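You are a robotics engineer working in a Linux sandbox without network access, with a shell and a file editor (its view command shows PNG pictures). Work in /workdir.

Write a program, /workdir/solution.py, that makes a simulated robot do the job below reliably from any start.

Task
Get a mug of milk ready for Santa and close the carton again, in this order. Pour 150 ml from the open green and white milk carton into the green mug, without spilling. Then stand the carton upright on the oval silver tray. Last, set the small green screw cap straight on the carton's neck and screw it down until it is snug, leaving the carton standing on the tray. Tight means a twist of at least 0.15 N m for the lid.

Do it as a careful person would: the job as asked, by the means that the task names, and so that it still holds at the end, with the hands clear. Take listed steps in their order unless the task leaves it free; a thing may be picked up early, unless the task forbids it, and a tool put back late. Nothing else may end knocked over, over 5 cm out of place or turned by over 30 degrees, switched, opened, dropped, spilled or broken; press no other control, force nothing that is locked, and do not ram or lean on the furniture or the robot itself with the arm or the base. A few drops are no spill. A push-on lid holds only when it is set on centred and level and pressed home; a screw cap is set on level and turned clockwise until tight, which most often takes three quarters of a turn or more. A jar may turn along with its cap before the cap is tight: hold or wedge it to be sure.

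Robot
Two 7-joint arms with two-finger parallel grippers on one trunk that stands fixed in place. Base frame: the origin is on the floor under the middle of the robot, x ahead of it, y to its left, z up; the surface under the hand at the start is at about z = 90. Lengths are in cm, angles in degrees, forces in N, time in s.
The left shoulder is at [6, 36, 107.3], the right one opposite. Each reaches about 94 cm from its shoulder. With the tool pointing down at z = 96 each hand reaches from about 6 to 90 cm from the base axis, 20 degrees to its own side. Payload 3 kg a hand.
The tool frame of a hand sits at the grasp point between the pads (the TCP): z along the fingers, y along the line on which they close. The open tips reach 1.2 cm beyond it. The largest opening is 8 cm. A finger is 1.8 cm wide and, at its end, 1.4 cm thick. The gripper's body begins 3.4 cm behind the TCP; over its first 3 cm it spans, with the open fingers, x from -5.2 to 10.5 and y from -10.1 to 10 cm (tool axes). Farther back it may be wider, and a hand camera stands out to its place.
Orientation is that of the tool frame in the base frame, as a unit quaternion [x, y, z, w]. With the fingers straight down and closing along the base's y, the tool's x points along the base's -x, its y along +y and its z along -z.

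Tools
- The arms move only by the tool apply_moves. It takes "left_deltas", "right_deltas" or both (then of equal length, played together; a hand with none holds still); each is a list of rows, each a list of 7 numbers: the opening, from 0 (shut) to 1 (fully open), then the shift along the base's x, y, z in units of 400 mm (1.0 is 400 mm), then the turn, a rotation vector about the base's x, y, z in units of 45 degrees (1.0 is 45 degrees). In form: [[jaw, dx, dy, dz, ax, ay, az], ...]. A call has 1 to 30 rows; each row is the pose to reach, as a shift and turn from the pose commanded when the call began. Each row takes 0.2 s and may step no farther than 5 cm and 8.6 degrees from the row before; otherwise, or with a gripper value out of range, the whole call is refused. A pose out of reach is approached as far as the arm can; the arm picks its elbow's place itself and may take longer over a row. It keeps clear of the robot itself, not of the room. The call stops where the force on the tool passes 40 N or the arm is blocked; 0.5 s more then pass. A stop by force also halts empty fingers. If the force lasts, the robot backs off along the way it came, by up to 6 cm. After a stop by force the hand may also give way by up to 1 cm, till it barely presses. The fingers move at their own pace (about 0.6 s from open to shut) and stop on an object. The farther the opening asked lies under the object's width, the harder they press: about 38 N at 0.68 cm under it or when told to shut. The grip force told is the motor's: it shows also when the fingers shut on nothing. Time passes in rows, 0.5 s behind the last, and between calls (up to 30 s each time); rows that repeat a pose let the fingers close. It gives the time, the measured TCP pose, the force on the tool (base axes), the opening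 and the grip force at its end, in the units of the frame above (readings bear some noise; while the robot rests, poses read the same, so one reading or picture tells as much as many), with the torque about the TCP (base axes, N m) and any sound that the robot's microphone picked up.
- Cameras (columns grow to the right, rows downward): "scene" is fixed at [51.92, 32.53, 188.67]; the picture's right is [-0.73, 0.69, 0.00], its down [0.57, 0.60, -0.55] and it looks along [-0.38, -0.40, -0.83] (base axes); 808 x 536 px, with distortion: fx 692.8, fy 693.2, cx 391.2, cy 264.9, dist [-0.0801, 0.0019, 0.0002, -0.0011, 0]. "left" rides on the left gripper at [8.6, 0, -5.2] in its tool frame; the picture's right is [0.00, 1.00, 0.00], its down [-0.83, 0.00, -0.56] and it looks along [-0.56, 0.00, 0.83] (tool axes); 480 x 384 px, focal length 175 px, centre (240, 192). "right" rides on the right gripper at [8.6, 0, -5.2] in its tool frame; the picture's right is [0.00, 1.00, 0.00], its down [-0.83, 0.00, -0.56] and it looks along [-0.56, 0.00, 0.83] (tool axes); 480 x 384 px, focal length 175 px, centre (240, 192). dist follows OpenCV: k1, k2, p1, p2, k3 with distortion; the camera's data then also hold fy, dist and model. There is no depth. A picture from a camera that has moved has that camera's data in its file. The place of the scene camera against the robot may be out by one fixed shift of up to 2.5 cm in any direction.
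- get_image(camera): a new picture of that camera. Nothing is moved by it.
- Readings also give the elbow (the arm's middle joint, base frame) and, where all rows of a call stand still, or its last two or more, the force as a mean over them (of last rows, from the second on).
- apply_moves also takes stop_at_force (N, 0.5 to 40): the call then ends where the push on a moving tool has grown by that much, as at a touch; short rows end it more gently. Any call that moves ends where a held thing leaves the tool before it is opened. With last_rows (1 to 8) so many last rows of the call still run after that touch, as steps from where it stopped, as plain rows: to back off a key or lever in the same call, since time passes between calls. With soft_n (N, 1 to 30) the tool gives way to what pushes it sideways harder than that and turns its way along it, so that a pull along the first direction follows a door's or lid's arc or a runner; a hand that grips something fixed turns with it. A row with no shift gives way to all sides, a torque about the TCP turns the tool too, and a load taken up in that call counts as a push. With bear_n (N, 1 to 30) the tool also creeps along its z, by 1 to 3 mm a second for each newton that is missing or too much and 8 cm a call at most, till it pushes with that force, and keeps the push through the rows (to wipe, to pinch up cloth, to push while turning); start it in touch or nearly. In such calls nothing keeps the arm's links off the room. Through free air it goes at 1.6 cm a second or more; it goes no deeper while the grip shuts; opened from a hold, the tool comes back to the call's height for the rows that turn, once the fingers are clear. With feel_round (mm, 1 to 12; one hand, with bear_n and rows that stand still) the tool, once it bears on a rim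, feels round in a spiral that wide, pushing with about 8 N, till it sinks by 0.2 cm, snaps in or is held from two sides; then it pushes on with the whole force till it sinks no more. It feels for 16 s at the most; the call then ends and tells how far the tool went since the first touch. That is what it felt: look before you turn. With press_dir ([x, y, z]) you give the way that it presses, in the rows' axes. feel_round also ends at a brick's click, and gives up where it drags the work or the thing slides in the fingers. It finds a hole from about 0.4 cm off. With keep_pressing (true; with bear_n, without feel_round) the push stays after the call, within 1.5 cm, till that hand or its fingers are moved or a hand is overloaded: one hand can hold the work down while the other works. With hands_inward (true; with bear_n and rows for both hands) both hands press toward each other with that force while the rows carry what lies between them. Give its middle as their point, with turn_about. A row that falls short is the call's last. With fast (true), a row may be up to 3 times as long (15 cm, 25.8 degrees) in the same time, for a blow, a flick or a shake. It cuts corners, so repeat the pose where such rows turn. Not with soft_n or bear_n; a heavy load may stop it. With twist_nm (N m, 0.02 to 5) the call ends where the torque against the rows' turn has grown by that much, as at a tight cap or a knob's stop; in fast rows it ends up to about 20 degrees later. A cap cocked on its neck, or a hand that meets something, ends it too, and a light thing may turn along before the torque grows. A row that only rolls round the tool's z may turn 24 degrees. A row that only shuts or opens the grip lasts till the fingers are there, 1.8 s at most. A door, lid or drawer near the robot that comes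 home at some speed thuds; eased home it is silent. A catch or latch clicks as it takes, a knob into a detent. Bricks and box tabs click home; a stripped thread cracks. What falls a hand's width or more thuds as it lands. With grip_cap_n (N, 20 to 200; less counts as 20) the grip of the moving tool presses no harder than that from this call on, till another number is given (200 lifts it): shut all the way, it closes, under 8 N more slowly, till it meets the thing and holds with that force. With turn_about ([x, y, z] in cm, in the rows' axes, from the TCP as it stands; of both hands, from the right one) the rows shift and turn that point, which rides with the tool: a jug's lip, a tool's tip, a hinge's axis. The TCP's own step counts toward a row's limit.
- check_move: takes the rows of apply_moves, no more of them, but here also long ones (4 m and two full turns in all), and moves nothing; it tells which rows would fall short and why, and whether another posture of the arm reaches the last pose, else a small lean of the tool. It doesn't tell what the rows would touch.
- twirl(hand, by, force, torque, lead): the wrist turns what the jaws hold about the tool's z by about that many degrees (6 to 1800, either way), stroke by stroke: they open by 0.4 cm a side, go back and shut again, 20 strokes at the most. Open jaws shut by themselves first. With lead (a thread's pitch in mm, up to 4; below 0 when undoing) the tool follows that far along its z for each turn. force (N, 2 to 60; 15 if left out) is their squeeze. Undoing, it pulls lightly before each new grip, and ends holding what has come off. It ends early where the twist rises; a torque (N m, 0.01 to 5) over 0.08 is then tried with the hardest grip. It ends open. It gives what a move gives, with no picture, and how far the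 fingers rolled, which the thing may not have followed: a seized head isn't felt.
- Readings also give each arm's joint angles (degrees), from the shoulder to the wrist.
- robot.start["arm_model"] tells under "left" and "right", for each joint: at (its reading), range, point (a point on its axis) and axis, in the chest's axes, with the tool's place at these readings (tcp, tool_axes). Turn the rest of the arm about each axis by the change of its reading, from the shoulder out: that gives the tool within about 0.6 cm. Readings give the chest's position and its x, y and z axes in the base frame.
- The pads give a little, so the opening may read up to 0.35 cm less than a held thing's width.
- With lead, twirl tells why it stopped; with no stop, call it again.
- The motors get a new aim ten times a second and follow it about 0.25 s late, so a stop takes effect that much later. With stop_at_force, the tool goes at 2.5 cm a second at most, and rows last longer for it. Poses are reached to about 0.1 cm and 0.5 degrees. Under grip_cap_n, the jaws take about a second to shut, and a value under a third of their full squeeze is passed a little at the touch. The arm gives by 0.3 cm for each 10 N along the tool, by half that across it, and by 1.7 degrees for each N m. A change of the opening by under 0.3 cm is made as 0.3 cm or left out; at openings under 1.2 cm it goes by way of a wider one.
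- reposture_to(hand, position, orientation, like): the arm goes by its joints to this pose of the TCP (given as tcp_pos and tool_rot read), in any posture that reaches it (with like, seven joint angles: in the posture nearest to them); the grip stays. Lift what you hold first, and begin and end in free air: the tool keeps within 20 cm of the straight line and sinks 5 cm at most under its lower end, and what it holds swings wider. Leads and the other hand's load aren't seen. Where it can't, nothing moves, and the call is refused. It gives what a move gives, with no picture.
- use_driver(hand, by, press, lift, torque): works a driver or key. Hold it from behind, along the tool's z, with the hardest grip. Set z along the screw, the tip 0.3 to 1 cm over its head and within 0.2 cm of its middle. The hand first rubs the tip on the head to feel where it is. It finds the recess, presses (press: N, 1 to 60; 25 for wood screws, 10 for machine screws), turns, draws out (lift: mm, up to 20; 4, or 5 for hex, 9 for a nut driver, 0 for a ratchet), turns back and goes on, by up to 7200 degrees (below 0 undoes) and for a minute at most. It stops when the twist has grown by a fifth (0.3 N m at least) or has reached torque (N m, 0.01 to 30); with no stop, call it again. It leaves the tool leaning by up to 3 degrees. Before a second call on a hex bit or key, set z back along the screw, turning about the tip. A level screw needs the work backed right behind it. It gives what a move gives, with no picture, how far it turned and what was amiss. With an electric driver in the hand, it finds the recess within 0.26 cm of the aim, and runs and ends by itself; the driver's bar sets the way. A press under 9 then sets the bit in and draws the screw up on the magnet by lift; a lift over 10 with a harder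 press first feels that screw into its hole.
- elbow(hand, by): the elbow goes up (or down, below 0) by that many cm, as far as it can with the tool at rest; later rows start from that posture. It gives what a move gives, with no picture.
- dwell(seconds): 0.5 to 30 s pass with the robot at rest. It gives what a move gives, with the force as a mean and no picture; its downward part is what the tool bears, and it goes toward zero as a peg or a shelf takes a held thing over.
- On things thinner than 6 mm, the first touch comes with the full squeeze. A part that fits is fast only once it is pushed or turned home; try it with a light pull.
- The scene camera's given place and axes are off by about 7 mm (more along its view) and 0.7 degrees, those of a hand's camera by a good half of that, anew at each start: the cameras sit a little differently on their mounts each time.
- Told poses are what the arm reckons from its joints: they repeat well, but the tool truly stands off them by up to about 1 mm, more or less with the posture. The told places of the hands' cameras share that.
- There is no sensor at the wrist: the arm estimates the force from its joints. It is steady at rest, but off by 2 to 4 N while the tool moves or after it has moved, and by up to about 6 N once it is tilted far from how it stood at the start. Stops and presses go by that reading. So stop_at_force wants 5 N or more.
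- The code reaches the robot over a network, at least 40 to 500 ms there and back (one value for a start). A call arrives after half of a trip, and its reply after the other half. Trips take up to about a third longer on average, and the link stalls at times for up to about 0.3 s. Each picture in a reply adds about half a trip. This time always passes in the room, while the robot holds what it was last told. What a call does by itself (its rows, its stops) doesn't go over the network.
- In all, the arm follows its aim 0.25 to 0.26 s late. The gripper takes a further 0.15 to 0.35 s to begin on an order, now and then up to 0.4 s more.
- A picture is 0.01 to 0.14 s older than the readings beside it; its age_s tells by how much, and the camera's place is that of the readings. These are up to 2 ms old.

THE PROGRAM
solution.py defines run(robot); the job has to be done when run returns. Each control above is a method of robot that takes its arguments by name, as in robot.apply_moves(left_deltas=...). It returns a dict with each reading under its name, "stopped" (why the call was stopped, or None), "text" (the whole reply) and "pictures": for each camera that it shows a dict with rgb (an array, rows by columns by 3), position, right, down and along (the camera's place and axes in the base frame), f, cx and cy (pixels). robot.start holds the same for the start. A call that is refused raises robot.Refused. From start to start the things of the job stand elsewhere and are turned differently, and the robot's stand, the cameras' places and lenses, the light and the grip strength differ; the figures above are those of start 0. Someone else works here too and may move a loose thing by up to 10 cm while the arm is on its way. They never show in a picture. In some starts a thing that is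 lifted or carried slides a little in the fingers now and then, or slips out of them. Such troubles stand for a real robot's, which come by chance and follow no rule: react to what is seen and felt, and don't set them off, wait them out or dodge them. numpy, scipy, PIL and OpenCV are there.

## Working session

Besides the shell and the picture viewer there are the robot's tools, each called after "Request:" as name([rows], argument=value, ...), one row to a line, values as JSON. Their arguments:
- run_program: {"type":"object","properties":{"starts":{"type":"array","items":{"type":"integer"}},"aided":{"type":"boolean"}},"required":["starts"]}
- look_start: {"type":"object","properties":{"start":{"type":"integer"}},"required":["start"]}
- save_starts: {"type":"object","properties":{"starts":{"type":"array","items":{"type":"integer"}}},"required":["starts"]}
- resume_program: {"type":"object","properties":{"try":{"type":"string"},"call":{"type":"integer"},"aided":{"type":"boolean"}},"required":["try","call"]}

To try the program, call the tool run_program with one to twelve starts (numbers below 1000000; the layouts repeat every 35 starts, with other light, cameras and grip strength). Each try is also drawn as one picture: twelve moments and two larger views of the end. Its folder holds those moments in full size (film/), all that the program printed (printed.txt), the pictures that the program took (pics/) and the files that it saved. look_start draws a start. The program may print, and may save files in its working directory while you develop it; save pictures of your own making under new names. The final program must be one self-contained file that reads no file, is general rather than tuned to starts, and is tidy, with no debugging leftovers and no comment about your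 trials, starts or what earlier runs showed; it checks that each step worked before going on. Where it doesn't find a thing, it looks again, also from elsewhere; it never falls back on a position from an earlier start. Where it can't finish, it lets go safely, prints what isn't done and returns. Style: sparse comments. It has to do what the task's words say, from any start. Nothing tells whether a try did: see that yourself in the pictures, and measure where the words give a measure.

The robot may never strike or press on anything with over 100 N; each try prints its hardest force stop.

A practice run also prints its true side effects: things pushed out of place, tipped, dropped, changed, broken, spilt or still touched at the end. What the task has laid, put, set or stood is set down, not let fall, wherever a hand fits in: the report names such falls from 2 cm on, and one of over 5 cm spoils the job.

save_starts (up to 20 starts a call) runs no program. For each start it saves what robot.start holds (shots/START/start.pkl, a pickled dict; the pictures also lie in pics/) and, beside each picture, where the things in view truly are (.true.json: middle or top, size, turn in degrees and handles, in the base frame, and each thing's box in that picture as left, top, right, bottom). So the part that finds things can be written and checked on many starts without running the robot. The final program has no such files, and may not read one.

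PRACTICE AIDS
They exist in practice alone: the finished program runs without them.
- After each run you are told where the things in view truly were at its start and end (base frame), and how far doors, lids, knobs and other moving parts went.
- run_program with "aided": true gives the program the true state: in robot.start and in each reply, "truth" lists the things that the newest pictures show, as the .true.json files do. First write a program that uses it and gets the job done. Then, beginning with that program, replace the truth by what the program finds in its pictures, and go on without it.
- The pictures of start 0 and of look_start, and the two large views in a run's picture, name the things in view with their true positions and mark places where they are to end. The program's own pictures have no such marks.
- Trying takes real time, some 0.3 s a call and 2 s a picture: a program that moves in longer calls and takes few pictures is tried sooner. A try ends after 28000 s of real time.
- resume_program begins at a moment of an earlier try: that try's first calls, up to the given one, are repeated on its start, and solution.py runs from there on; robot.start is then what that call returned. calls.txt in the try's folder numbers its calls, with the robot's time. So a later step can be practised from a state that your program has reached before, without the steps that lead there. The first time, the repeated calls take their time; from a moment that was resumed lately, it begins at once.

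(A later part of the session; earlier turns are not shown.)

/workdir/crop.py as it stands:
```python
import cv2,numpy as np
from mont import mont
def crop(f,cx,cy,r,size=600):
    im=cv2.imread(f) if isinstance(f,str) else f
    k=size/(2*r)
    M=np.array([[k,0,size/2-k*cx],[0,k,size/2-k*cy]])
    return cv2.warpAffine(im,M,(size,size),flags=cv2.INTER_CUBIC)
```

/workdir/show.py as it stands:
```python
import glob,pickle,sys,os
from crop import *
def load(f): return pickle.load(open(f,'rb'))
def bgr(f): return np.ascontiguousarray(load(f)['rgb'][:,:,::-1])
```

View /workdir/v/a.png

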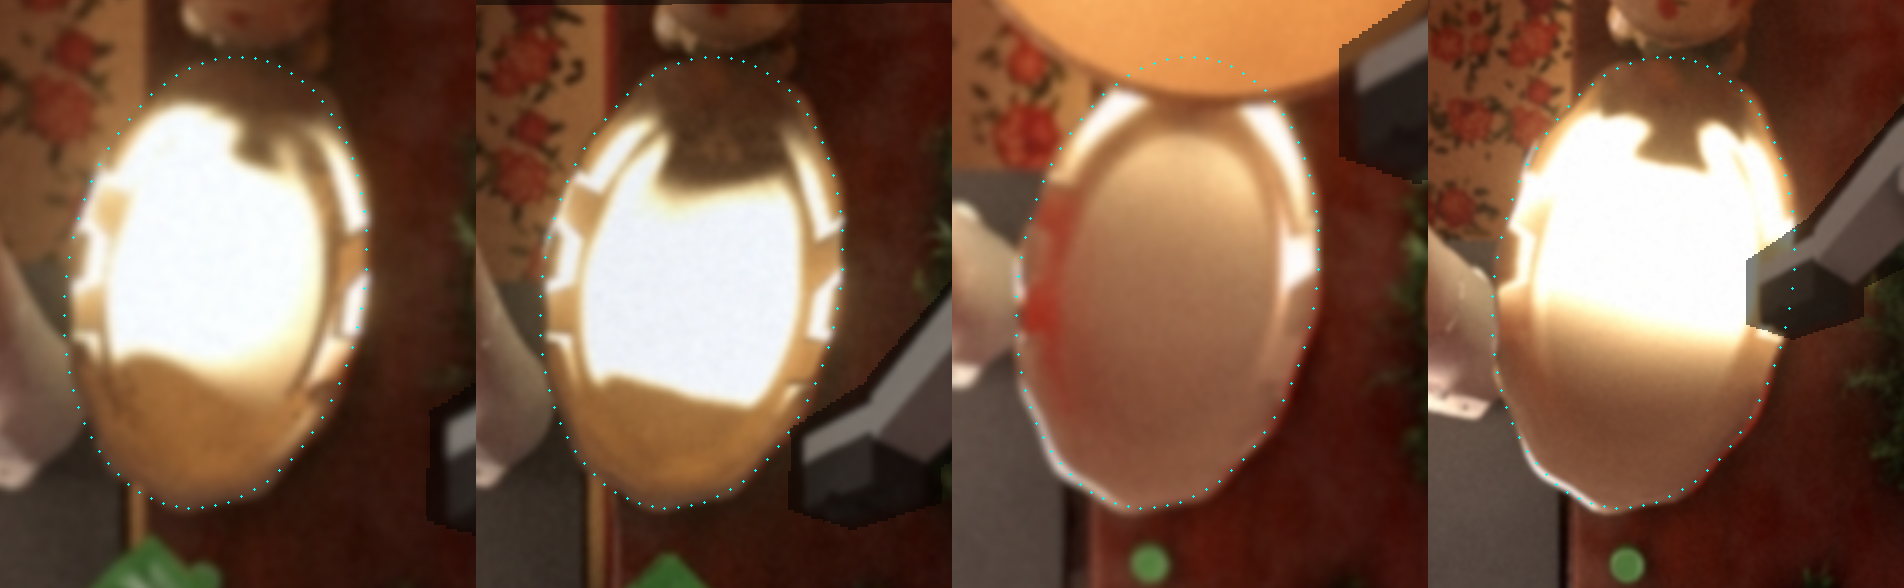

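```bash
cd /workdir; ls; ls src dev runs; cat src/p0_geo.py; cat src/p1_view.py
```

```text
crop.py
dev
k1.py
kin.py
mont.py
pics
runs
shots
show.py
solution.py
src
start0
summ.py
t1.py
v
dev:
finger.pkl
fsfm.py
layouts.pkl
lib.py
t.py
v0.py

runs:
002_start1
004_start10
005_start13
006_start28
007_start13
008_start13
009_start13
010_start13
011_start13
012_start13
013_start18

src:
base0.py
e1.py
e2.py
e3.py
e4.py
e5.py
e6.py
e7.py
e8.py
e9.py
p0_geo.py
p1_view.py
"""Pour 150 ml of milk into the mug, stand the carton on the tray and screw its cap on.

The left hand holds the carton. The right hand watches the level in the mug and fits the cap.
Lengths are in cm and angles in degrees.
"""
import cv2
import numpy as np
from scipy import ndimage
from scipy.spatial.transform import Rotation

UP = np.array([0.0, 0.0, 1.0])
FLAT = np.array([1.0, 1.0, 0.0])


class Trouble(Exception):
    pass


# ---------------------------------------------------------------- geometry

def sin(a):
    return np.sin(np.radians(a))


def cos(a):
    return np.cos(np.radians(a))


def norm(v):
    return float(np.linalg.norm(v))


def unit(v):
    v = np.asarray(v, float)
    return v / np.maximum(np.linalg.norm(v, axis=-1, keepdims=True), 1e-9)


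def wrap(a, period=360):
    return (a + period / 2) % period - period / 2


def heading(a):
    a = np.asarray(a, float)
    return np.stack([cos(a), sin(a), 0 * a], -1)


def bearing(v):
    return float(np.degrees(np.arctan2(v[1], v[0])))


def rotation(v):
    return Rotation.from_rotvec(np.asarray(v, float), degrees=True).as_matrix()


def turn_of(R):
    return Rotation.from_matrix(R).as_rotvec(degrees=True)


def frame(z, x):
    z = unit(z)
    x = unit(x - z * np.dot(x, z))
    return np.column_stack([x, np.cross(z, x), z])


def pointing_down(a):
    return frame(-UP, heading(a))


def pointing_level(a):
    return frame(heading(a), UP)


def segment(a, b, n=10):
    return np.linspace(np.asarray(a, float), np.asarray(b, float), n)


def arc(radius, z, start=0, end=360, n=48):
    return radius * heading(start + (np.arange(n) + 0.5) * (end - start) / n) + z * UP


def disc(inner, outer, scale):
    n = int(np.ceil(outer * scale))
    r = np.hypot(*np.mgrid[-n:n + 1, -n:n + 1]) / scale
    k = ((r >= inner) & (r <= outer)).astype(np.float32)
    return k / k.sum()


# ---------------------------------------------------------------- pictures

GREEN = np.array([-0.8, 0.9, -0.1])
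LIGHT = np.array([0.4, 0.7, 0.6])
ANY = np.zeros(3)

CAMERA_PLACE = np.array([8.6, 0.0, -5.2])
CAMERA_AXES = np.array([[0, 1, 0], [-cos(34.25), 0, -sin(34.25)], [-sin(34.25), 0, cos(34.25)]]).T

# Straight edges of one fully open finger and of the hand's body, in the tool frame.
FINGER_EDGES = np.array([
    [[0.86, 5.20, 0.975], [0.86, 4.15, 0.945]],
    [[0.87, 5.386, 0.60], [0.87, 5.393, -0.50]],
    [[0.87, 4.864, 0.60], [0.87, 4.878, -0.48]],
    [[0.60, 4.704, -0.63], [-0.60, 4.710, -0.624]],
    [[-0.865, 4.70, -0.555], [-0.865, 4.14, -0.548]],
    [[0.92, 5.748, -0.986], [1.011, 6.399, -2.104]],
    [[-0.895, 4.905, -0.95], [-1.007, 5.497, -1.926]],
    [[0.895, 4.956, -0.964], [1.006, 5.589, -2.089]],
    [[1.409, 4.30, -3.404], [1.409, 1.20, -3.404]]])


def sample(image, uv):
    uv = np.asarray(uv, np.float32)
    out = cv2.remap(image, uv.reshape(-1, uv.shape[-2], 2), None, cv2.INTER_LINEAR,
                    borderMode=cv2.BORDER_REPLICATE)
    return out.reshape(uv.shape[:-1] + image.shape[2:])


class View:
    """A hand camera's picture, placed by the pose of the tool and the camera's mount on it."""

    def __init__(self, picture, place, axes, mount, opening=None):
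        self.picture = picture
        self.image = cv2.GaussianBlur(picture["rgb"].astype(np.float32), (0, 0), 0.7)
        self.origin = place + axes @ (CAMERA_PLACE + mount[:3])
        self.axes = axes @ rotation(mount[3:]) @ CAMERA_AXES
        self.focal = picture["f"]
        self.centre = np.array([picture["cx"], picture["cy"]]) - 0.5
        self.clear = np.zeros(self.image.shape[:2], np.uint8)
        self.clear[2:-2, 2:-2] = 1
        if opening is not None:
            self.hide_hand(place, axes, opening / 2)

    def hide_hand(self, place, axes, half):
        def hide(points):
            uv = self.project(place + np.array(points) @ axes.T)
            cv2.fillConvexPoly(self.clear, cv2.convexHull(np.round(uv).astype(np.int32)), 0)

        for side in (-1, 1):
            for outline in ([(-0.1, 1.15), (1.55, 1.15), (1.7, -0.8), (-0.1, -0.8)],
                            [(0.6, -0.6), (1.75, -0.6), (2.7, -2.3), (2.7, -3.6), (1.0, -3.6)]):
                hide([(x, side * (half + y), z) for y, z in outline for x in (-1.05, 1.05)])
        hide([(x, y, -3.3) for x in (1.45, -3.0) for y in (-12, 12)])

    def project(self, points):
        q = (points - self.origin) @ self.axes
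        return self.centre + self.focal * q[..., :2] / np.maximum(q[..., 2:], 0.1)

    def shows(self, points):
        return self.shows_pixel(self.project(points))

    def shows_pixel(self, uv):
        u, v = np.moveaxis(np.round(uv).astype(int), -1, 0)
        rows, columns = self.clear.shape
        return self.clear[np.clip(v, 0, rows - 1), np.clip(u, 0, columns - 1)] > 0

    def colours(self, points):
        return sample(self.image, self.project(points))

    def plan(self, z, low, high, scale):
        """The picture laid out on the level plane at z: its colours, what shows, and the points."""
        x, y = np.meshgrid(np.arange(low[0], high[0], 1 / scale), np.arange(low[1], high[1], 1 / scale))
        points = np.dstack([x, y, np.full_like(x, z)])
        return self.colours(points), self.shows(points), points


def greenness(rgb):
    r, g, b = np.moveaxis(rgb, -1, 0)
    return np.clip(((g - np.maximum(r, b)) / (g + 12) + 0.02) / 0.16, 0, 1).astype(np.float32)


def spread_over(values, shown, kernel):
    """Mean of the values under the kernel, and the share of the kernel that shows."""
    shown = shown.astype(np.float32)
    share = cv2.filter2D(shown, -1, kernel, borderType=cv2.BORDER_CONSTANT)
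    total = cv2.filter2D(values.astype(np.float32) * shown, -1, kernel, borderType=cv2.BORDER_CONSTANT)
    return total / np.maximum(share, 0.02), share


def peaks(score, least, apart, most):
    tops = (score >= ndimage.maximum_filter(score, 2 * apart + 1)) & (score > least)
    return sorted(zip(*np.nonzero(tops)), key=lambda k: -score[k])[:most]


def trace_edges(view, curves, reach):
    """Seek each curve's edge along its normals. A curve is (points, a point inside, tint inside)."""
    uv, along, out, tint = [], [], [], []
    for points, inside, colour in curves:
        p = view.project(points)
        t = unit(np.gradient(p, axis=0))
        n = t[:, ::-1] * [1, -1]
        n *= np.where(((p - view.project(inside)) * n).sum(1) < 0, -1, 1)[:, None]
        uv.append(p), along.append(t), out.append(n), tint.append(np.tile(colour, (len(p), 1)))
    uv, along, out, tint = (np.concatenate(a) for a in (uv, along, out, tint))
    steps = np.arange(-reach - 1, reach + 1.01, 0.5)
    line = uv[:, None] + out[:, None] * steps[:, None]
    profile = sum(sample(view.image, line + k * along[:, None]) for k in (-1, 0, 1)) / 3
    drop, steps = profile[:, :-2] - profile[:, 2:], steps[1:-1]
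    edge = np.where(tint.any(1)[:, None], (drop * tint[:, None]).sum(2), np.linalg.norm(drop, axis=2))
    crest = (edge[:, 1:-1] >= edge[:, :-2]) & (edge[:, 1:-1] >= edge[:, 2:])
    merit = crest * np.sqrt(np.maximum(edge[:, 1:-1], 0)) * np.exp(-0.5 * (steps[1:-1] / reach) ** 2)
    k, i = np.arange(len(uv)), merit.argmax(1) + 1
    a, b, c = edge[k, i - 1], edge[k, i], edge[k, i + 1]
    shift = steps[i] + np.clip(0.25 * (a - c) / np.minimum(a - 2 * b + c, -1e-6), -0.25, 0.25)
    shown = view.shows_pixel(uv + 2 * out) & view.shows_pixel(uv - 2 * out)
    strength = np.clip((b - 2.5) / 5, 0, 1) * crest[k, i - 1] * shown
    return uv + out * shift[:, None], out, strength, shown


def fit_edges(views, model, guess, spread, reaches=(5, 3, 2, 1.5)):
    """Fit the curves of model(x, view) to the edges in the views.

    Returns x, the share of the shown points that lie on an edge, and the share that shows.
    """
    guess, spread = np.array(guess, float), np.array(spread, float)
    x = guess.copy()
    for reach in reaches:
        traced = [trace_edges(view, model(x, view), reach) for view in views]
        found, out, strength, shown = (np.concatenate(a) for a in zip(*traced))

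        def miss(y):
            uv = [view.project(np.concatenate([c[0] for c in model(y, view)])) for view in views]
            return ((np.concatenate(uv) - found) * out).sum(1)

        r = miss(x)
        slope = np.column_stack([(miss(x + d) - r) * 1e3 for d in np.diag(spread * 1e-3)])
        step = np.zeros(len(x))
        for width in (reach, reach / 2, reach / 3, reach / 3):
            w = strength / (1 + ((r + slope @ step) / width) ** 2) ** 2
            step = -np.linalg.solve(slope.T @ (slope * w[:, None]) + np.eye(len(x)),
                                    slope.T @ (w * r) + (x - guess) / spread)
        x = x + step * spread
    good = (np.abs(miss(x)) < 1.0) & (strength > 0.3)
    return x, good.sum() / max(shown.sum(), 1), shown.mean()


def find_mount(pictures):
    """How a camera truly sits on its hand, from the edges of the open fingers in its pictures."""
    lines = [segment(a * side, b * side, 7) for side in ([1, 1, 1], [1, -1, 1]) for a, b in FINGER_EDGES]
    views = [View(p, np.zeros(3), np.eye(3), np.zeros(6)) for p in pictures]

    def model(x, view):
        R = rotation(x[3:])
        return [((line - CAMERA_PLACE - x[:3]) @ R + CAMERA_PLACE, UP, ANY) for line in lines]

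    across, along = np.arange(-1.2, 1.21, 0.08), np.arange(-1.8, 1.81, 0.15)
    shifts = np.stack(np.meshgrid(across, across, along), -1).reshape(-1, 3) @ CAMERA_AXES.T
    score = np.zeros(len(shifts))
    slopes = [[cv2.Sobel(v.image, -1, *d) / 8 for d in ((1, 0), (0, 1))] for v in views]
    for line in lines:
        t = unit(np.diff(views[0].project(line[[0, -1]]), axis=0))[0]
        edge = np.mean([np.minimum(np.linalg.norm(gx * t[1] - gy * t[0], axis=2), 15)
                        - 0.5 * np.minimum(np.linalg.norm(gx * t[0] + gy * t[1], axis=2), 15)
                        for gx, gy in slopes], 0).astype(np.float32)
        score += sample(edge, views[0].project(line[::2, None] - shifts)).sum(0)
    guess = np.r_[shifts[score.argmax()], 0, 0, 0]
    mount, support, _ = fit_edges(views, model, guess, [1.0] * 3 + [0.6] * 3, (4, 3, 2, 1.5))
    return mount, support
```

```bash
cd /workdir; cat dev/lib.py; cat src/base0.py; cat kin.py
```

```text
import sys,glob,os,pickle; sys.path[:0]=['/workdir']
src=''.join(open(f).read() for f in sorted(glob.glob('/workdir/src/p[0-9]_*.py')))
exec(compile(src,'sol','exec'))
from show import load,crop,mont
np.set_printoptions(precision=3,suppress=True,linewidth=200)
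def pose_of(S,h): return np.array(S[h+'_tcp_pos'],float),Rotation.from_quat(S[h+'_tool_rot']).as_matrix()
def view_of(f,mount,h=None):
    P=load(f); h=h or ('left' if 'left' in os.path.basename(f) else 'right'); S=P['state']
    v=View(P,*pose_of(S,h),mount,S[h+'_gripper_width']); v.state=S; return v
_M={}
def start_mount(n,h):
    if (n,h) not in _M: _M[n,h]=find_mount([load(f'/workdir/shots/{n}/start.pkl')['pictures'][h]])[0]
    return _M[n,h]
def draw(v,curves,k=3,box=None,gamma=.8,size=None):
    uv=np.concatenate([v.project(c[0] if isinstance(c,tuple) else c) for c in curves]) if len(curves) else np.zeros((0,2))
    if box is None:
        c=(uv.min(0)+uv.max(0))/2; r=np.ptp(uv,axis=0).max()*.65+4
    else: c=np.array(box[:2],float); r=box[2]
    size=size or 600; k=size/2/r
    im=crop(np.clip(255*(v.picture['rgb'][:,:,::-1]/255.)**gamma,0,255).astype(np.uint8),c[0],c[1],r,size)
    for p in uv: cv2.circle(im,tuple(np.round(((p-c)*k+size/2)*8).astype(int).clip(-10**5,10**5)),12,(255,255,0),-1,cv2.LINE_AA,3)
    return im
import time, pickle
import numpy as np, cv2
from scipy.spatial.transform import Rotation as Rot
UP=np.array([0,0,1.])
def unit(v):
    v=np.asarray(v,float); return v/np.linalg.norm(v)
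def rotv(v): return Rot.from_rotvec(np.asarray(v,float),degrees=True).as_matrix()
def rvec(R): return Rot.from_matrix(R).as_rotvec(degrees=True)
def heading(a): return np.array([np.cos(np.radians(a)),np.sin(np.radians(a)),0.])
def frame(z,x):
    z=unit(z); x=unit(np.asarray(x,float)-z*np.dot(x,z)); return np.column_stack([x,np.cross(z,x),z])
def down(a): return frame(-UP,heading(a))
CAM=np.array([8.6,0,-5.2]); CAMR=np.array([[0,1,0],[-.827,0,-.562],[-.562,0,.827]]).T
def cam_pose(eye,target,img_down):
    z=unit(np.asarray(target,float)-eye); y=unit(np.asarray(img_down,float)-z*np.dot(img_down,z)); C=np.column_stack([np.cross(y,z),y,z])
    R=Rot.from_matrix(C@CAMR.T).as_matrix(); return np.asarray(eye,float)-R@CAM,R
class Bot:
    def __init__(s,robot):
        s.r=robot; s.last=dict(robot.start); s.jaw={'left':1.,'right':1.}; s.n=0; s.log=[]
    def take(s,rep):
        s.last.update({k:v for k,v in rep.items() if k!='pictures'}); s.rep=rep
        s.log.append({k:v for k,v in rep.items() if k!='pictures'})
        return rep
    def pose(s,h): return np.array(s.last[h+'_tcp_pos'],float),Rot.from_quat(s.last[h+'_tool_rot']).as_matrix()
    def q(s,h): return np.array(s.last[h+'_joint angles'])
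    def go(s,h,p=None,R=None,jaw=None,step=3.5,turn=7,hold=0,**kw):
        if jaw is not None: s.jaw[h]=jaw
        p0,R0=s.pose(h); p=p0 if p is None else np.asarray(p,float); R=R0 if R is None else R
        d=p-p0; w=rvec(R@R0.T)
        n=max(1,int(np.ceil(max(np.linalg.norm(d)/step,np.linalg.norm(w)/turn))))
        k=int(np.ceil(n/(30-hold))); n=int(np.ceil(n/k))
        for j in range(k):
            rows=[[s.jaw[h],*(d/k*(i+1)/n/40),*(w/k*(i+1)/n/45)] for i in range(n)]
            rows+=[rows[-1]]*hold
            t=time.time()
            rep=s.take(s.r.apply_moves(**{h+'_deltas':[[float(x) for x in r] for r in rows]},**kw))
            if rep['stopped']: break
        p1,R1=s.pose(h)
        print(f"go {h} t={s.last['time']} err {np.round(p1-p,2)} {np.round(rvec(R1@R.T),1)} q {s.q(h)} F {s.last[h+'_contact_force']} T {s.last[h+'_torque']} w {s.last[h+'_gripper_width']} {s.last[h+'_gripper_force']} stop {rep['stopped']} pics {list(rep.get('pictures',{}))} {time.time()-t:.1f}s")
        return rep
    def look(s,c,name=None):
        rep=s.take(s.r.get_image(camera=c)); P=dict(rep['pictures'][c]); P['state']=dict(s.last)
        s.n+=1
        pickle.dump(P,open(f"im_{s.n:03d}_{name or c}.pkl",'wb'))
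        return P
def truth(robot):
    return {t['name']:t for t in robot.start['truth']}
import sys; sys.path.insert(0,'/workdir/src')
from base0 import *
np.set_printoptions(precision=1,suppress=True,linewidth=200)
D=pickle.load(open('/workdir/shots/0/start.pkl','rb'))
def rod(a,t):
    K=np.array([[0,-a[2],a[1]],[a[2],0,-a[0]],[-a[1],a[0],0]]); return np.eye(3)+np.sin(t)*K+(1-np.cos(t))*K@K
class Arm:
    def __init__(s,h,D=D):
        m=D['arm_model'][h]; c=np.array(D['chest position'])
        s.at=np.array(m['at']); s.rng=np.array(m['range']); s.pt=np.array(m['point'])+c; s.ax=np.array([unit(a) for a in m['axis']])
        s.tcp=np.array(m['tcp'])+c; s.R=Rot.from_matrix(np.array(m['tool_axes']).T).as_matrix()
    def fk(s,q):
        R=np.eye(3); t=np.zeros(3); P=[];A=[]
        for i in range(7):
            p=R@s.pt[i]+t; a=R@s.ax[i]; P.append(p);A.append(a)
            Q=rod(a,np.radians(q[i]-s.at[i])); R=Q@R; t=Q@(t-p)+p
        return R@s.tcp+t,R@s.R,np.array(P),np.array(A)
    def jac(s,q):
        p,R,P,A=s.fk(q); return p,R,np.vstack([np.cross(A,p-P).T/30,A.T])
    def ik(s,p,R,q,it=60,margin=3,pull=None):
        q=np.array(q,float)
        for i in range(it):
            p0,R0,J=s.jac(q); e=np.r_[(p-p0)/30,np.radians(rvec(R@R0.T))]
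            if np.linalg.norm(e)<1e-4: return q,True
            n=np.linalg.norm(e)
            if n>.4: e*=.4/n
            dq=J.T@np.linalg.solve(J@J.T+1e-4*np.eye(6),e)
            q=np.clip(q+np.degrees(dq),s.rng[:,0]+margin,s.rng[:,1]-margin)
        return q,False
    def spheres(s,q):
        p,R,P,A=s.fk(q); S=[]
        sh,el,w=P[1],P[3],P[4]; f=unit(w-el)
        for t in np.linspace(0,1,4): S.append((*(sh+(P[2]-sh)*t),6))
        for t in (-7,0,7): S.append((*(el+A[3]*t),6))
        fa=A[4]*np.sign(A[4]@f)
        for t,o,r in ((26,0,6),(20,3,5),(14,6,3.5),(8,8,3.5),(0,8,5.2),(0,0,5.2)): S.append((*(w-fa*t+A[5]*o),r))
        for t in (26-4.5,18,13): S.append((*(p-R[:,2]*t),4.8))
        return np.array(S)
```

```bash
cd /workdir; for i in 4 5 6 7 8; do echo "#### e$i"; cat src/e$i.py; done; cat show.py
```

```text
#### e4
def run(robot):
    np.set_printoptions(precision=2,suppress=True,linewidth=200)
    b=Bot(robot); T=truth(robot)
    c=np.array(T['milk carton']['centre'])*[1,1,0]; m=np.array(T['mug']['centre'])*[1,1,0]; t=np.array(T['silver tray']['centre'])
    h=(T['milk carton']['yaw']+170)%90-170; d=heading(h); ZG=105.5
    b.go('left',c-10*d+125*UP,down(h))
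    b.go('left',c-10*d+118*UP,frame(d,UP))
    b.go('right',[38,-28,135],down(240))
    b.go('left',c-7*d+ZG*UP); b.look('left')
    b.go('left',c-0.6*d+ZG*UP,step=1.5)
    b.go('left',jaw=0,hold=4); b.look('left')
    b.go('left',c-0.6*d+(ZG+3)*UP,step=1); b.look('left')
    hp=-100; d=heading(hp); a=heading(hp-90)
    lipL=np.array([113.3-ZG,0,0.6])
    def pose(tilt):
        s,cs=np.sin(np.radians(tilt)),np.cos(np.radians(tilt))
        ax=UP*cs+a*s; lo=a*cs-UP*s; R=frame(d,ax)
        z=max(23.3*cs+2.55*s+97,103.6)
        lip=m-(1.0+max(0,60-tilt)*.15)*a-0.8*d+z*UP
        return lip-0.9*lo-R@lipL,R
    b.go('left',b.pose('left')[0]+9*UP)
    p,R=pose(0); p[2]=117.5
    b.go('left',p,R,step=2.5,turn=4)
    b.go('left',*pose(30),step=2,turn=4)
    b.go('left',*pose(55),step=2,turn=4)
    v=heading(hp+160); eye=m-8*v+109.5*UP
    Rr=frame(v*np.sin(np.radians(20))-UP*np.cos(np.radians(20)),heading(hp+70))
    pr=eye-Rr@CAM
    b.go('right',pr-8*v+15*UP,Rr); b.look('right')
    b.go('right',pr,Rr); b.look('right'); b.look('scene')
    for tilt in (65,72,78,80,82,83,84,85,86,87,88):
        b.go('left',*pose(tilt),step=1,turn=1); b.look('right',f'right{tilt}');b.look('left',f'left{tilt}')
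        r=b.take(b.r.dwell(seconds=2)); print(tilt,r['left_mean force'],r['left_torque'],[l for l in r['text'].split('\n') if not l.startswith(('left_','right_','chest','time'))])
    b.look('scene'); b.look('right')
#### e5
def run(robot):
    np.set_printoptions(precision=2,suppress=True,linewidth=200)
    b=Bot(robot); b.jaw['left']=0
    m=np.array([32.5,11.2,0]); ZG=105.5
    hp=-100; d=heading(hp); a=heading(hp-90)
    lipL=np.array([113.3-ZG,0,0.6])
    def pose(tilt):
        s,cs=np.sin(np.radians(tilt)),np.cos(np.radians(tilt))
        ax=UP*cs+a*s; lo=a*cs-UP*s; R=frame(d,ax)
        z=max(23.3*cs+2.55*s+97,103.6)
        lip=m-(1.0+max(0,60-tilt)*.15)*a-0.8*d+z*UP
        return lip-0.9*lo-R@lipL,R
    v=heading(hp+150); eye=m-8.5*v+110.5*UP
    x=heading(hp+60)
    Rr=frame(v*np.sin(np.radians(25))-UP*np.cos(np.radians(25))+.25*x,x)
    b.go('right',eye-Rr@CAM,Rr); b.look('right')
    for tilt in (89,90,91,92,93,94,95):
        b.go('left',*pose(tilt),step=1,turn=1); b.look('right',f'right{tilt}');b.look('left',f'left{tilt}')
        r=b.take(b.r.dwell(seconds=2)); print(tilt,r['left_mean force'],r['left_torque'],[l for l in r['text'].split('\n') if not l.startswith(('left_','right_','chest','time'))])
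    b.look('scene'); b.look('right')
#### e6
def extra(r): print('   >>',r['stopped'],[l for l in r['text'].split('\n') if not l.startswith(('left_','right_','chest','time','head'))])
def th(b,n):
    return [t for t in b.rep.get('truth',[]) if t['name']==n]
def run(robot):
    np.set_printoptions(precision=2,suppress=True,linewidth=200)
    b=Bot(robot); T=truth(robot)
    c=np.array(T['milk carton']['centre'])*[1,1,0]; m=np.array(T['mug']['centre'])*[1,1,0]; t=np.array(T['silver tray']['centre'])*[1,1,0]
    h=(T['milk carton']['yaw']+170)%90-170; d=heading(h); ZG=105.5
    b.go('left',c-10*d+125*UP,down(h))
    b.go('left',c-10*d+118*UP,frame(d,UP))
    b.go('right',[45,-45,138],down(200))
    b.go('left',c-7*d+ZG*UP); b.look('left')
    b.go('left',c-0.6*d+ZG*UP,step=1.5)
    b.go('left',jaw=0,hold=4); b.look('left')
    b.go('left',c-0.6*d+(ZG+6)*UP,step=1.5)
    d=heading(-100); g=t+4*heading(100)
    b.go('left',g-0.6*d+(ZG+6)*UP,frame(d,UP),step=2.5,turn=4)
    b.go('left',g-0.6*d+(ZG+3)*UP,step=1)
    b.go('left',g-0.6*d+(ZG-.5)*UP,step=.25,stop_at_force=8); b.look('left'); print(th(b,'milk carton'),th(b,'silver tray'),b.pose('left')[0])
    b.go('left',jaw=1,hold=4); b.look('left'); print(th(b,'milk carton'))
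    p,R=b.pose('left')
    b.go('left',p-7*d,step=1.5); b.look('left'); print(th(b,'milk carton'))
    C=th(b,'milk carton')[0]; top=C['foot_top_z'][1]; g=np.array(C['centre'])*[1,1,0]
    b.go('left',[42,3,116],frame(heading(-110),UP))
    b.go('right',[32,-18,128],down(220)); b.look('right'); print(th(b,'lid'))
    k=np.array(th(b,'lid')[0]['centre'])*[1,1,0]
    b.go('right',k+120*UP,down(270),jaw=.6); b.look('right')
    b.go('right',k+96*UP); b.look('right')
    b.go('right',k+91.5*UP,step=1); b.look('right')
    b.go('right',jaw=0,hold=5,grip_cap_n=20); b.look('right')
    b.go('right',k+96*UP,step=1); b.look('right'); print(th(b,'lid'))
    b.go('right',k+(top+6)*UP)
    b.go('right',g+(top+6)*UP); b.look('right')
    ZH=top-9.3
    b.go('left',g-9*d+(ZH+3)*UP,frame(d,UP))
    b.go('left',g-7*d+ZH*UP); b.look('left')
    b.go('left',g-0.6*d+ZH*UP,step=1.5)
    b.go('left',jaw=0,hold=4); b.look('left'); print(th(b,'milk carton'))
    g=np.array(th(b,'milk carton')[0]['centre'])*[1,1,0]
    b.go('right',g+(top+2.2)*UP,step=1); b.look('right'); b.look('left'); b.look('scene')
    extra(b.go('right',g+(top)*UP,step=.15,stop_at_force=6)); b.look('right'); b.look('left'); print(th(b,'lid'),b.pose('right')[0],top)
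#### e7
def extra(r): print('   >>',r['stopped'],{k:v for k,v in r.items() if not k.startswith(('left_','right_','chest','time','head','text','truth','pictures','stopped'))},[l for l in r['text'].split('\n') if not l.startswith(('left_','right_','chest','time','head'))])
def th(b,n):
    return [t for t in b.rep.get('truth',[]) if t['name']==n]
def run(robot):
    np.set_printoptions(precision=2,suppress=True,linewidth=200)
    b=Bot(robot); b.jaw={'left':0,'right':0}
    for i in range(7):
        r=b.take(b.r.twirl(hand='right',by=180,force=15,torque=0.2,lead=3)); extra(r); print(r['time'],b.pose('right')[0],b.q('right'),r['right_torque'],r['right_contact_force'],r['right_gripper_width'])
        b.look('left'); print(th(b,'lid'),th(b,'milk carton'))
    b.look('right')
#### e8
def extra(r): print('   >>',r['stopped'],{k:v for k,v in r.items() if not k.startswith(('left_','right_','chest','time','head','text','truth','pictures','stopped'))},[l for l in r['text'].split('\n') if not l.startswith(('left_','right_','chest','time','head'))],r['left_contact_force'])
def th(b,n):
    return [t for t in b.rep.get('truth',[]) if t['name']==n]
def run(robot):
    np.set_printoptions(precision=2,suppress=True,linewidth=200)
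    b=Bot(robot); b.jaw={'left':0,'right':0}
    g=b.pose('right')[0]*[1,1,0]; top=115.2
    for off in ((0.1,-.25),(-.3,0),(0,.35)):
        o=np.array([*off,0])
        b.go('right',g+o+(top+2.0)*UP,step=.5)
        b.go('right',g+o+(top+.3)*UP,step=.1,stop_at_force=6)
        extra(b.go('right',hold=3,bear_n=8,feel_round=5))
        b.look('left'); print('OFF',off,b.pose('right')[0]-g-top*UP,th(b,'lid'),th(b,'milk carton'))
        extra(b.go('right',b.pose('right')[0]+1*UP,step=.2))
        b.look('left'); print(th(b,'lid'))
import glob,pickle,sys,os
from crop import *
def load(f): return pickle.load(open(f,'rb'))
def bgr(f): return np.ascontiguousarray(load(f)['rgb'][:,:,::-1])
```

```bash
cd /workdir; ls runs/004_start10 runs/007_start13 runs/008_start13 runs/009_start13 runs/011_start13 | head -230 | tr '\n' ' '; python3 -c "
import pickle,numpy as np
L=pickle.load(open('dev/layouts.pkl','rb'))
print(type(L), L[0] if isinstance(L,(list,dict)) else '')
"
```

```text
runs/004_start10: calls.txt film film.png im_001_left.pkl im_002_left.pkl im_003_left.pkl im_004_left.pkl im_005_left.pkl im_006_left.pkl im_007_left.pkl im_008_left.pkl im_009_left.pkl im_010_right.pkl im_011_right.pkl im_012_right.pkl im_013_scene.pkl pics printed.txt solution.py  runs/007_start13: calls.txt film film.png im_001_left.pkl im_002_left.pkl im_003_left.pkl im_004_right.pkl im_005_right.pkl im_006_scene.pkl im_007_right65.pkl im_008_left65.pkl im_009_right72.pkl im_010_left72.pkl im_011_right78.pkl im_012_left78.pkl im_013_right80.pkl im_014_left80.pkl im_015_right82.pkl im_016_left82.pkl im_017_right83.pkl im_018_left83.pkl im_019_right84.pkl im_020_left84.pkl im_021_right85.pkl im_022_left85.pkl im_023_right86.pkl im_024_left86.pkl im_025_right87.pkl im_026_left87.pkl im_027_right88.pkl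 im_028_left88.pkl im_029_scene.pkl im_030_right.pkl pics printed.txt solution.py  runs/008_start13: calls.txt film film.png im_001_right.pkl im_002_right89.pkl im_003_left89.pkl im_004_right90.pkl im_005_left90.pkl im_006_right91.pkl im_007_left91.pkl im_008_right92.pkl im_009_left92.pkl im_010_right93.pkl im_011_left93.pkl im_012_right94.pkl im_013_left94.pkl im_014_right95.pkl im_015_left95.pkl im_016_scene.pkl im_017_right.pkl pics printed.txt solution.py  runs/009_start13: calls.txt film film.png im_001_left.pkl im_002_left.pkl im_003_left.pkl im_004_left.pkl im_005_left.pkl im_006_right.pkl im_007_right.pkl im_008_right.pkl im_009_right.pkl im_010_right.pkl im_011_right.pkl im_012_right.pkl im_013_left.pkl im_014_left.pkl im_015_right.pkl im_016_left.pkl im_017_scene.pkl im_018_right.pkl im_019_left.pkl pics printed.txt solution.py  runs/011_start13: calls.txt film film.png im_001_left.pkl im_002_right.pkl im_003_left.pkl im_004_right.pkl im_005_left.pkl im_006_right.pkl im_007_left.pkl im_008_right.pkl im_009_left.pkl im_010_right.pkl im_011_left.pkl im_012_right.pkl im_013_left.pkl im_014_right.pkl pics printed.txt solution.py <class 'list'> {'milk carton': {'name': 'milk carton', 'centre': [29.7, -10.9, 101.6], 'size': [6.9, 6.9, 23.3], 'yaw': 177.0, 'tilt': 0, 'foot_top_z': [90.0, 113.3], 'box': [152, 79, 216, 132]}, 'mug': {'name': 'mug', 'centre': [25.9, 17.8, 94.7], 'size': [11.6, 7.8, 9.5], 'yaw': 55.0, 'tilt': 0, 'foot_top_z': [90.0, 99.5], 'handles': [[29.0, 22.1, 95.5]], 'box': [295, 47, 346, 97]}, 'silver tray': {'name': 'silver tray', 'centre': [27.4, -38.8, 91.7], 'size': [32.5, 21.2, 3.5], 'yaw': -80.0, 'tilt': 0, 'foot_top_z': [90.0, 93.5], 'box': [10, 23, 149, 131]}, 'fir garland': {'name': 'fir garland', 'centre': [58.2, -45.2, 103.3], 'size': [124.7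, 33.4, 26.6], 'yaw': -90.0, 'tilt': 0, 'foot_top_z': [90.0, 116.6], 'box': [0, 142, 288, 252]}, 'table lamp': {'name': 'table lamp', 'centre': [29.9, -59.8, 107.5], 'size': [29.0, 29.0, 35.0], 'yaw': -90.0, 'tilt': 0, 'foot_top_z': [90.0, 125.0], 'box': [0, 72, 39, 171]}}
```

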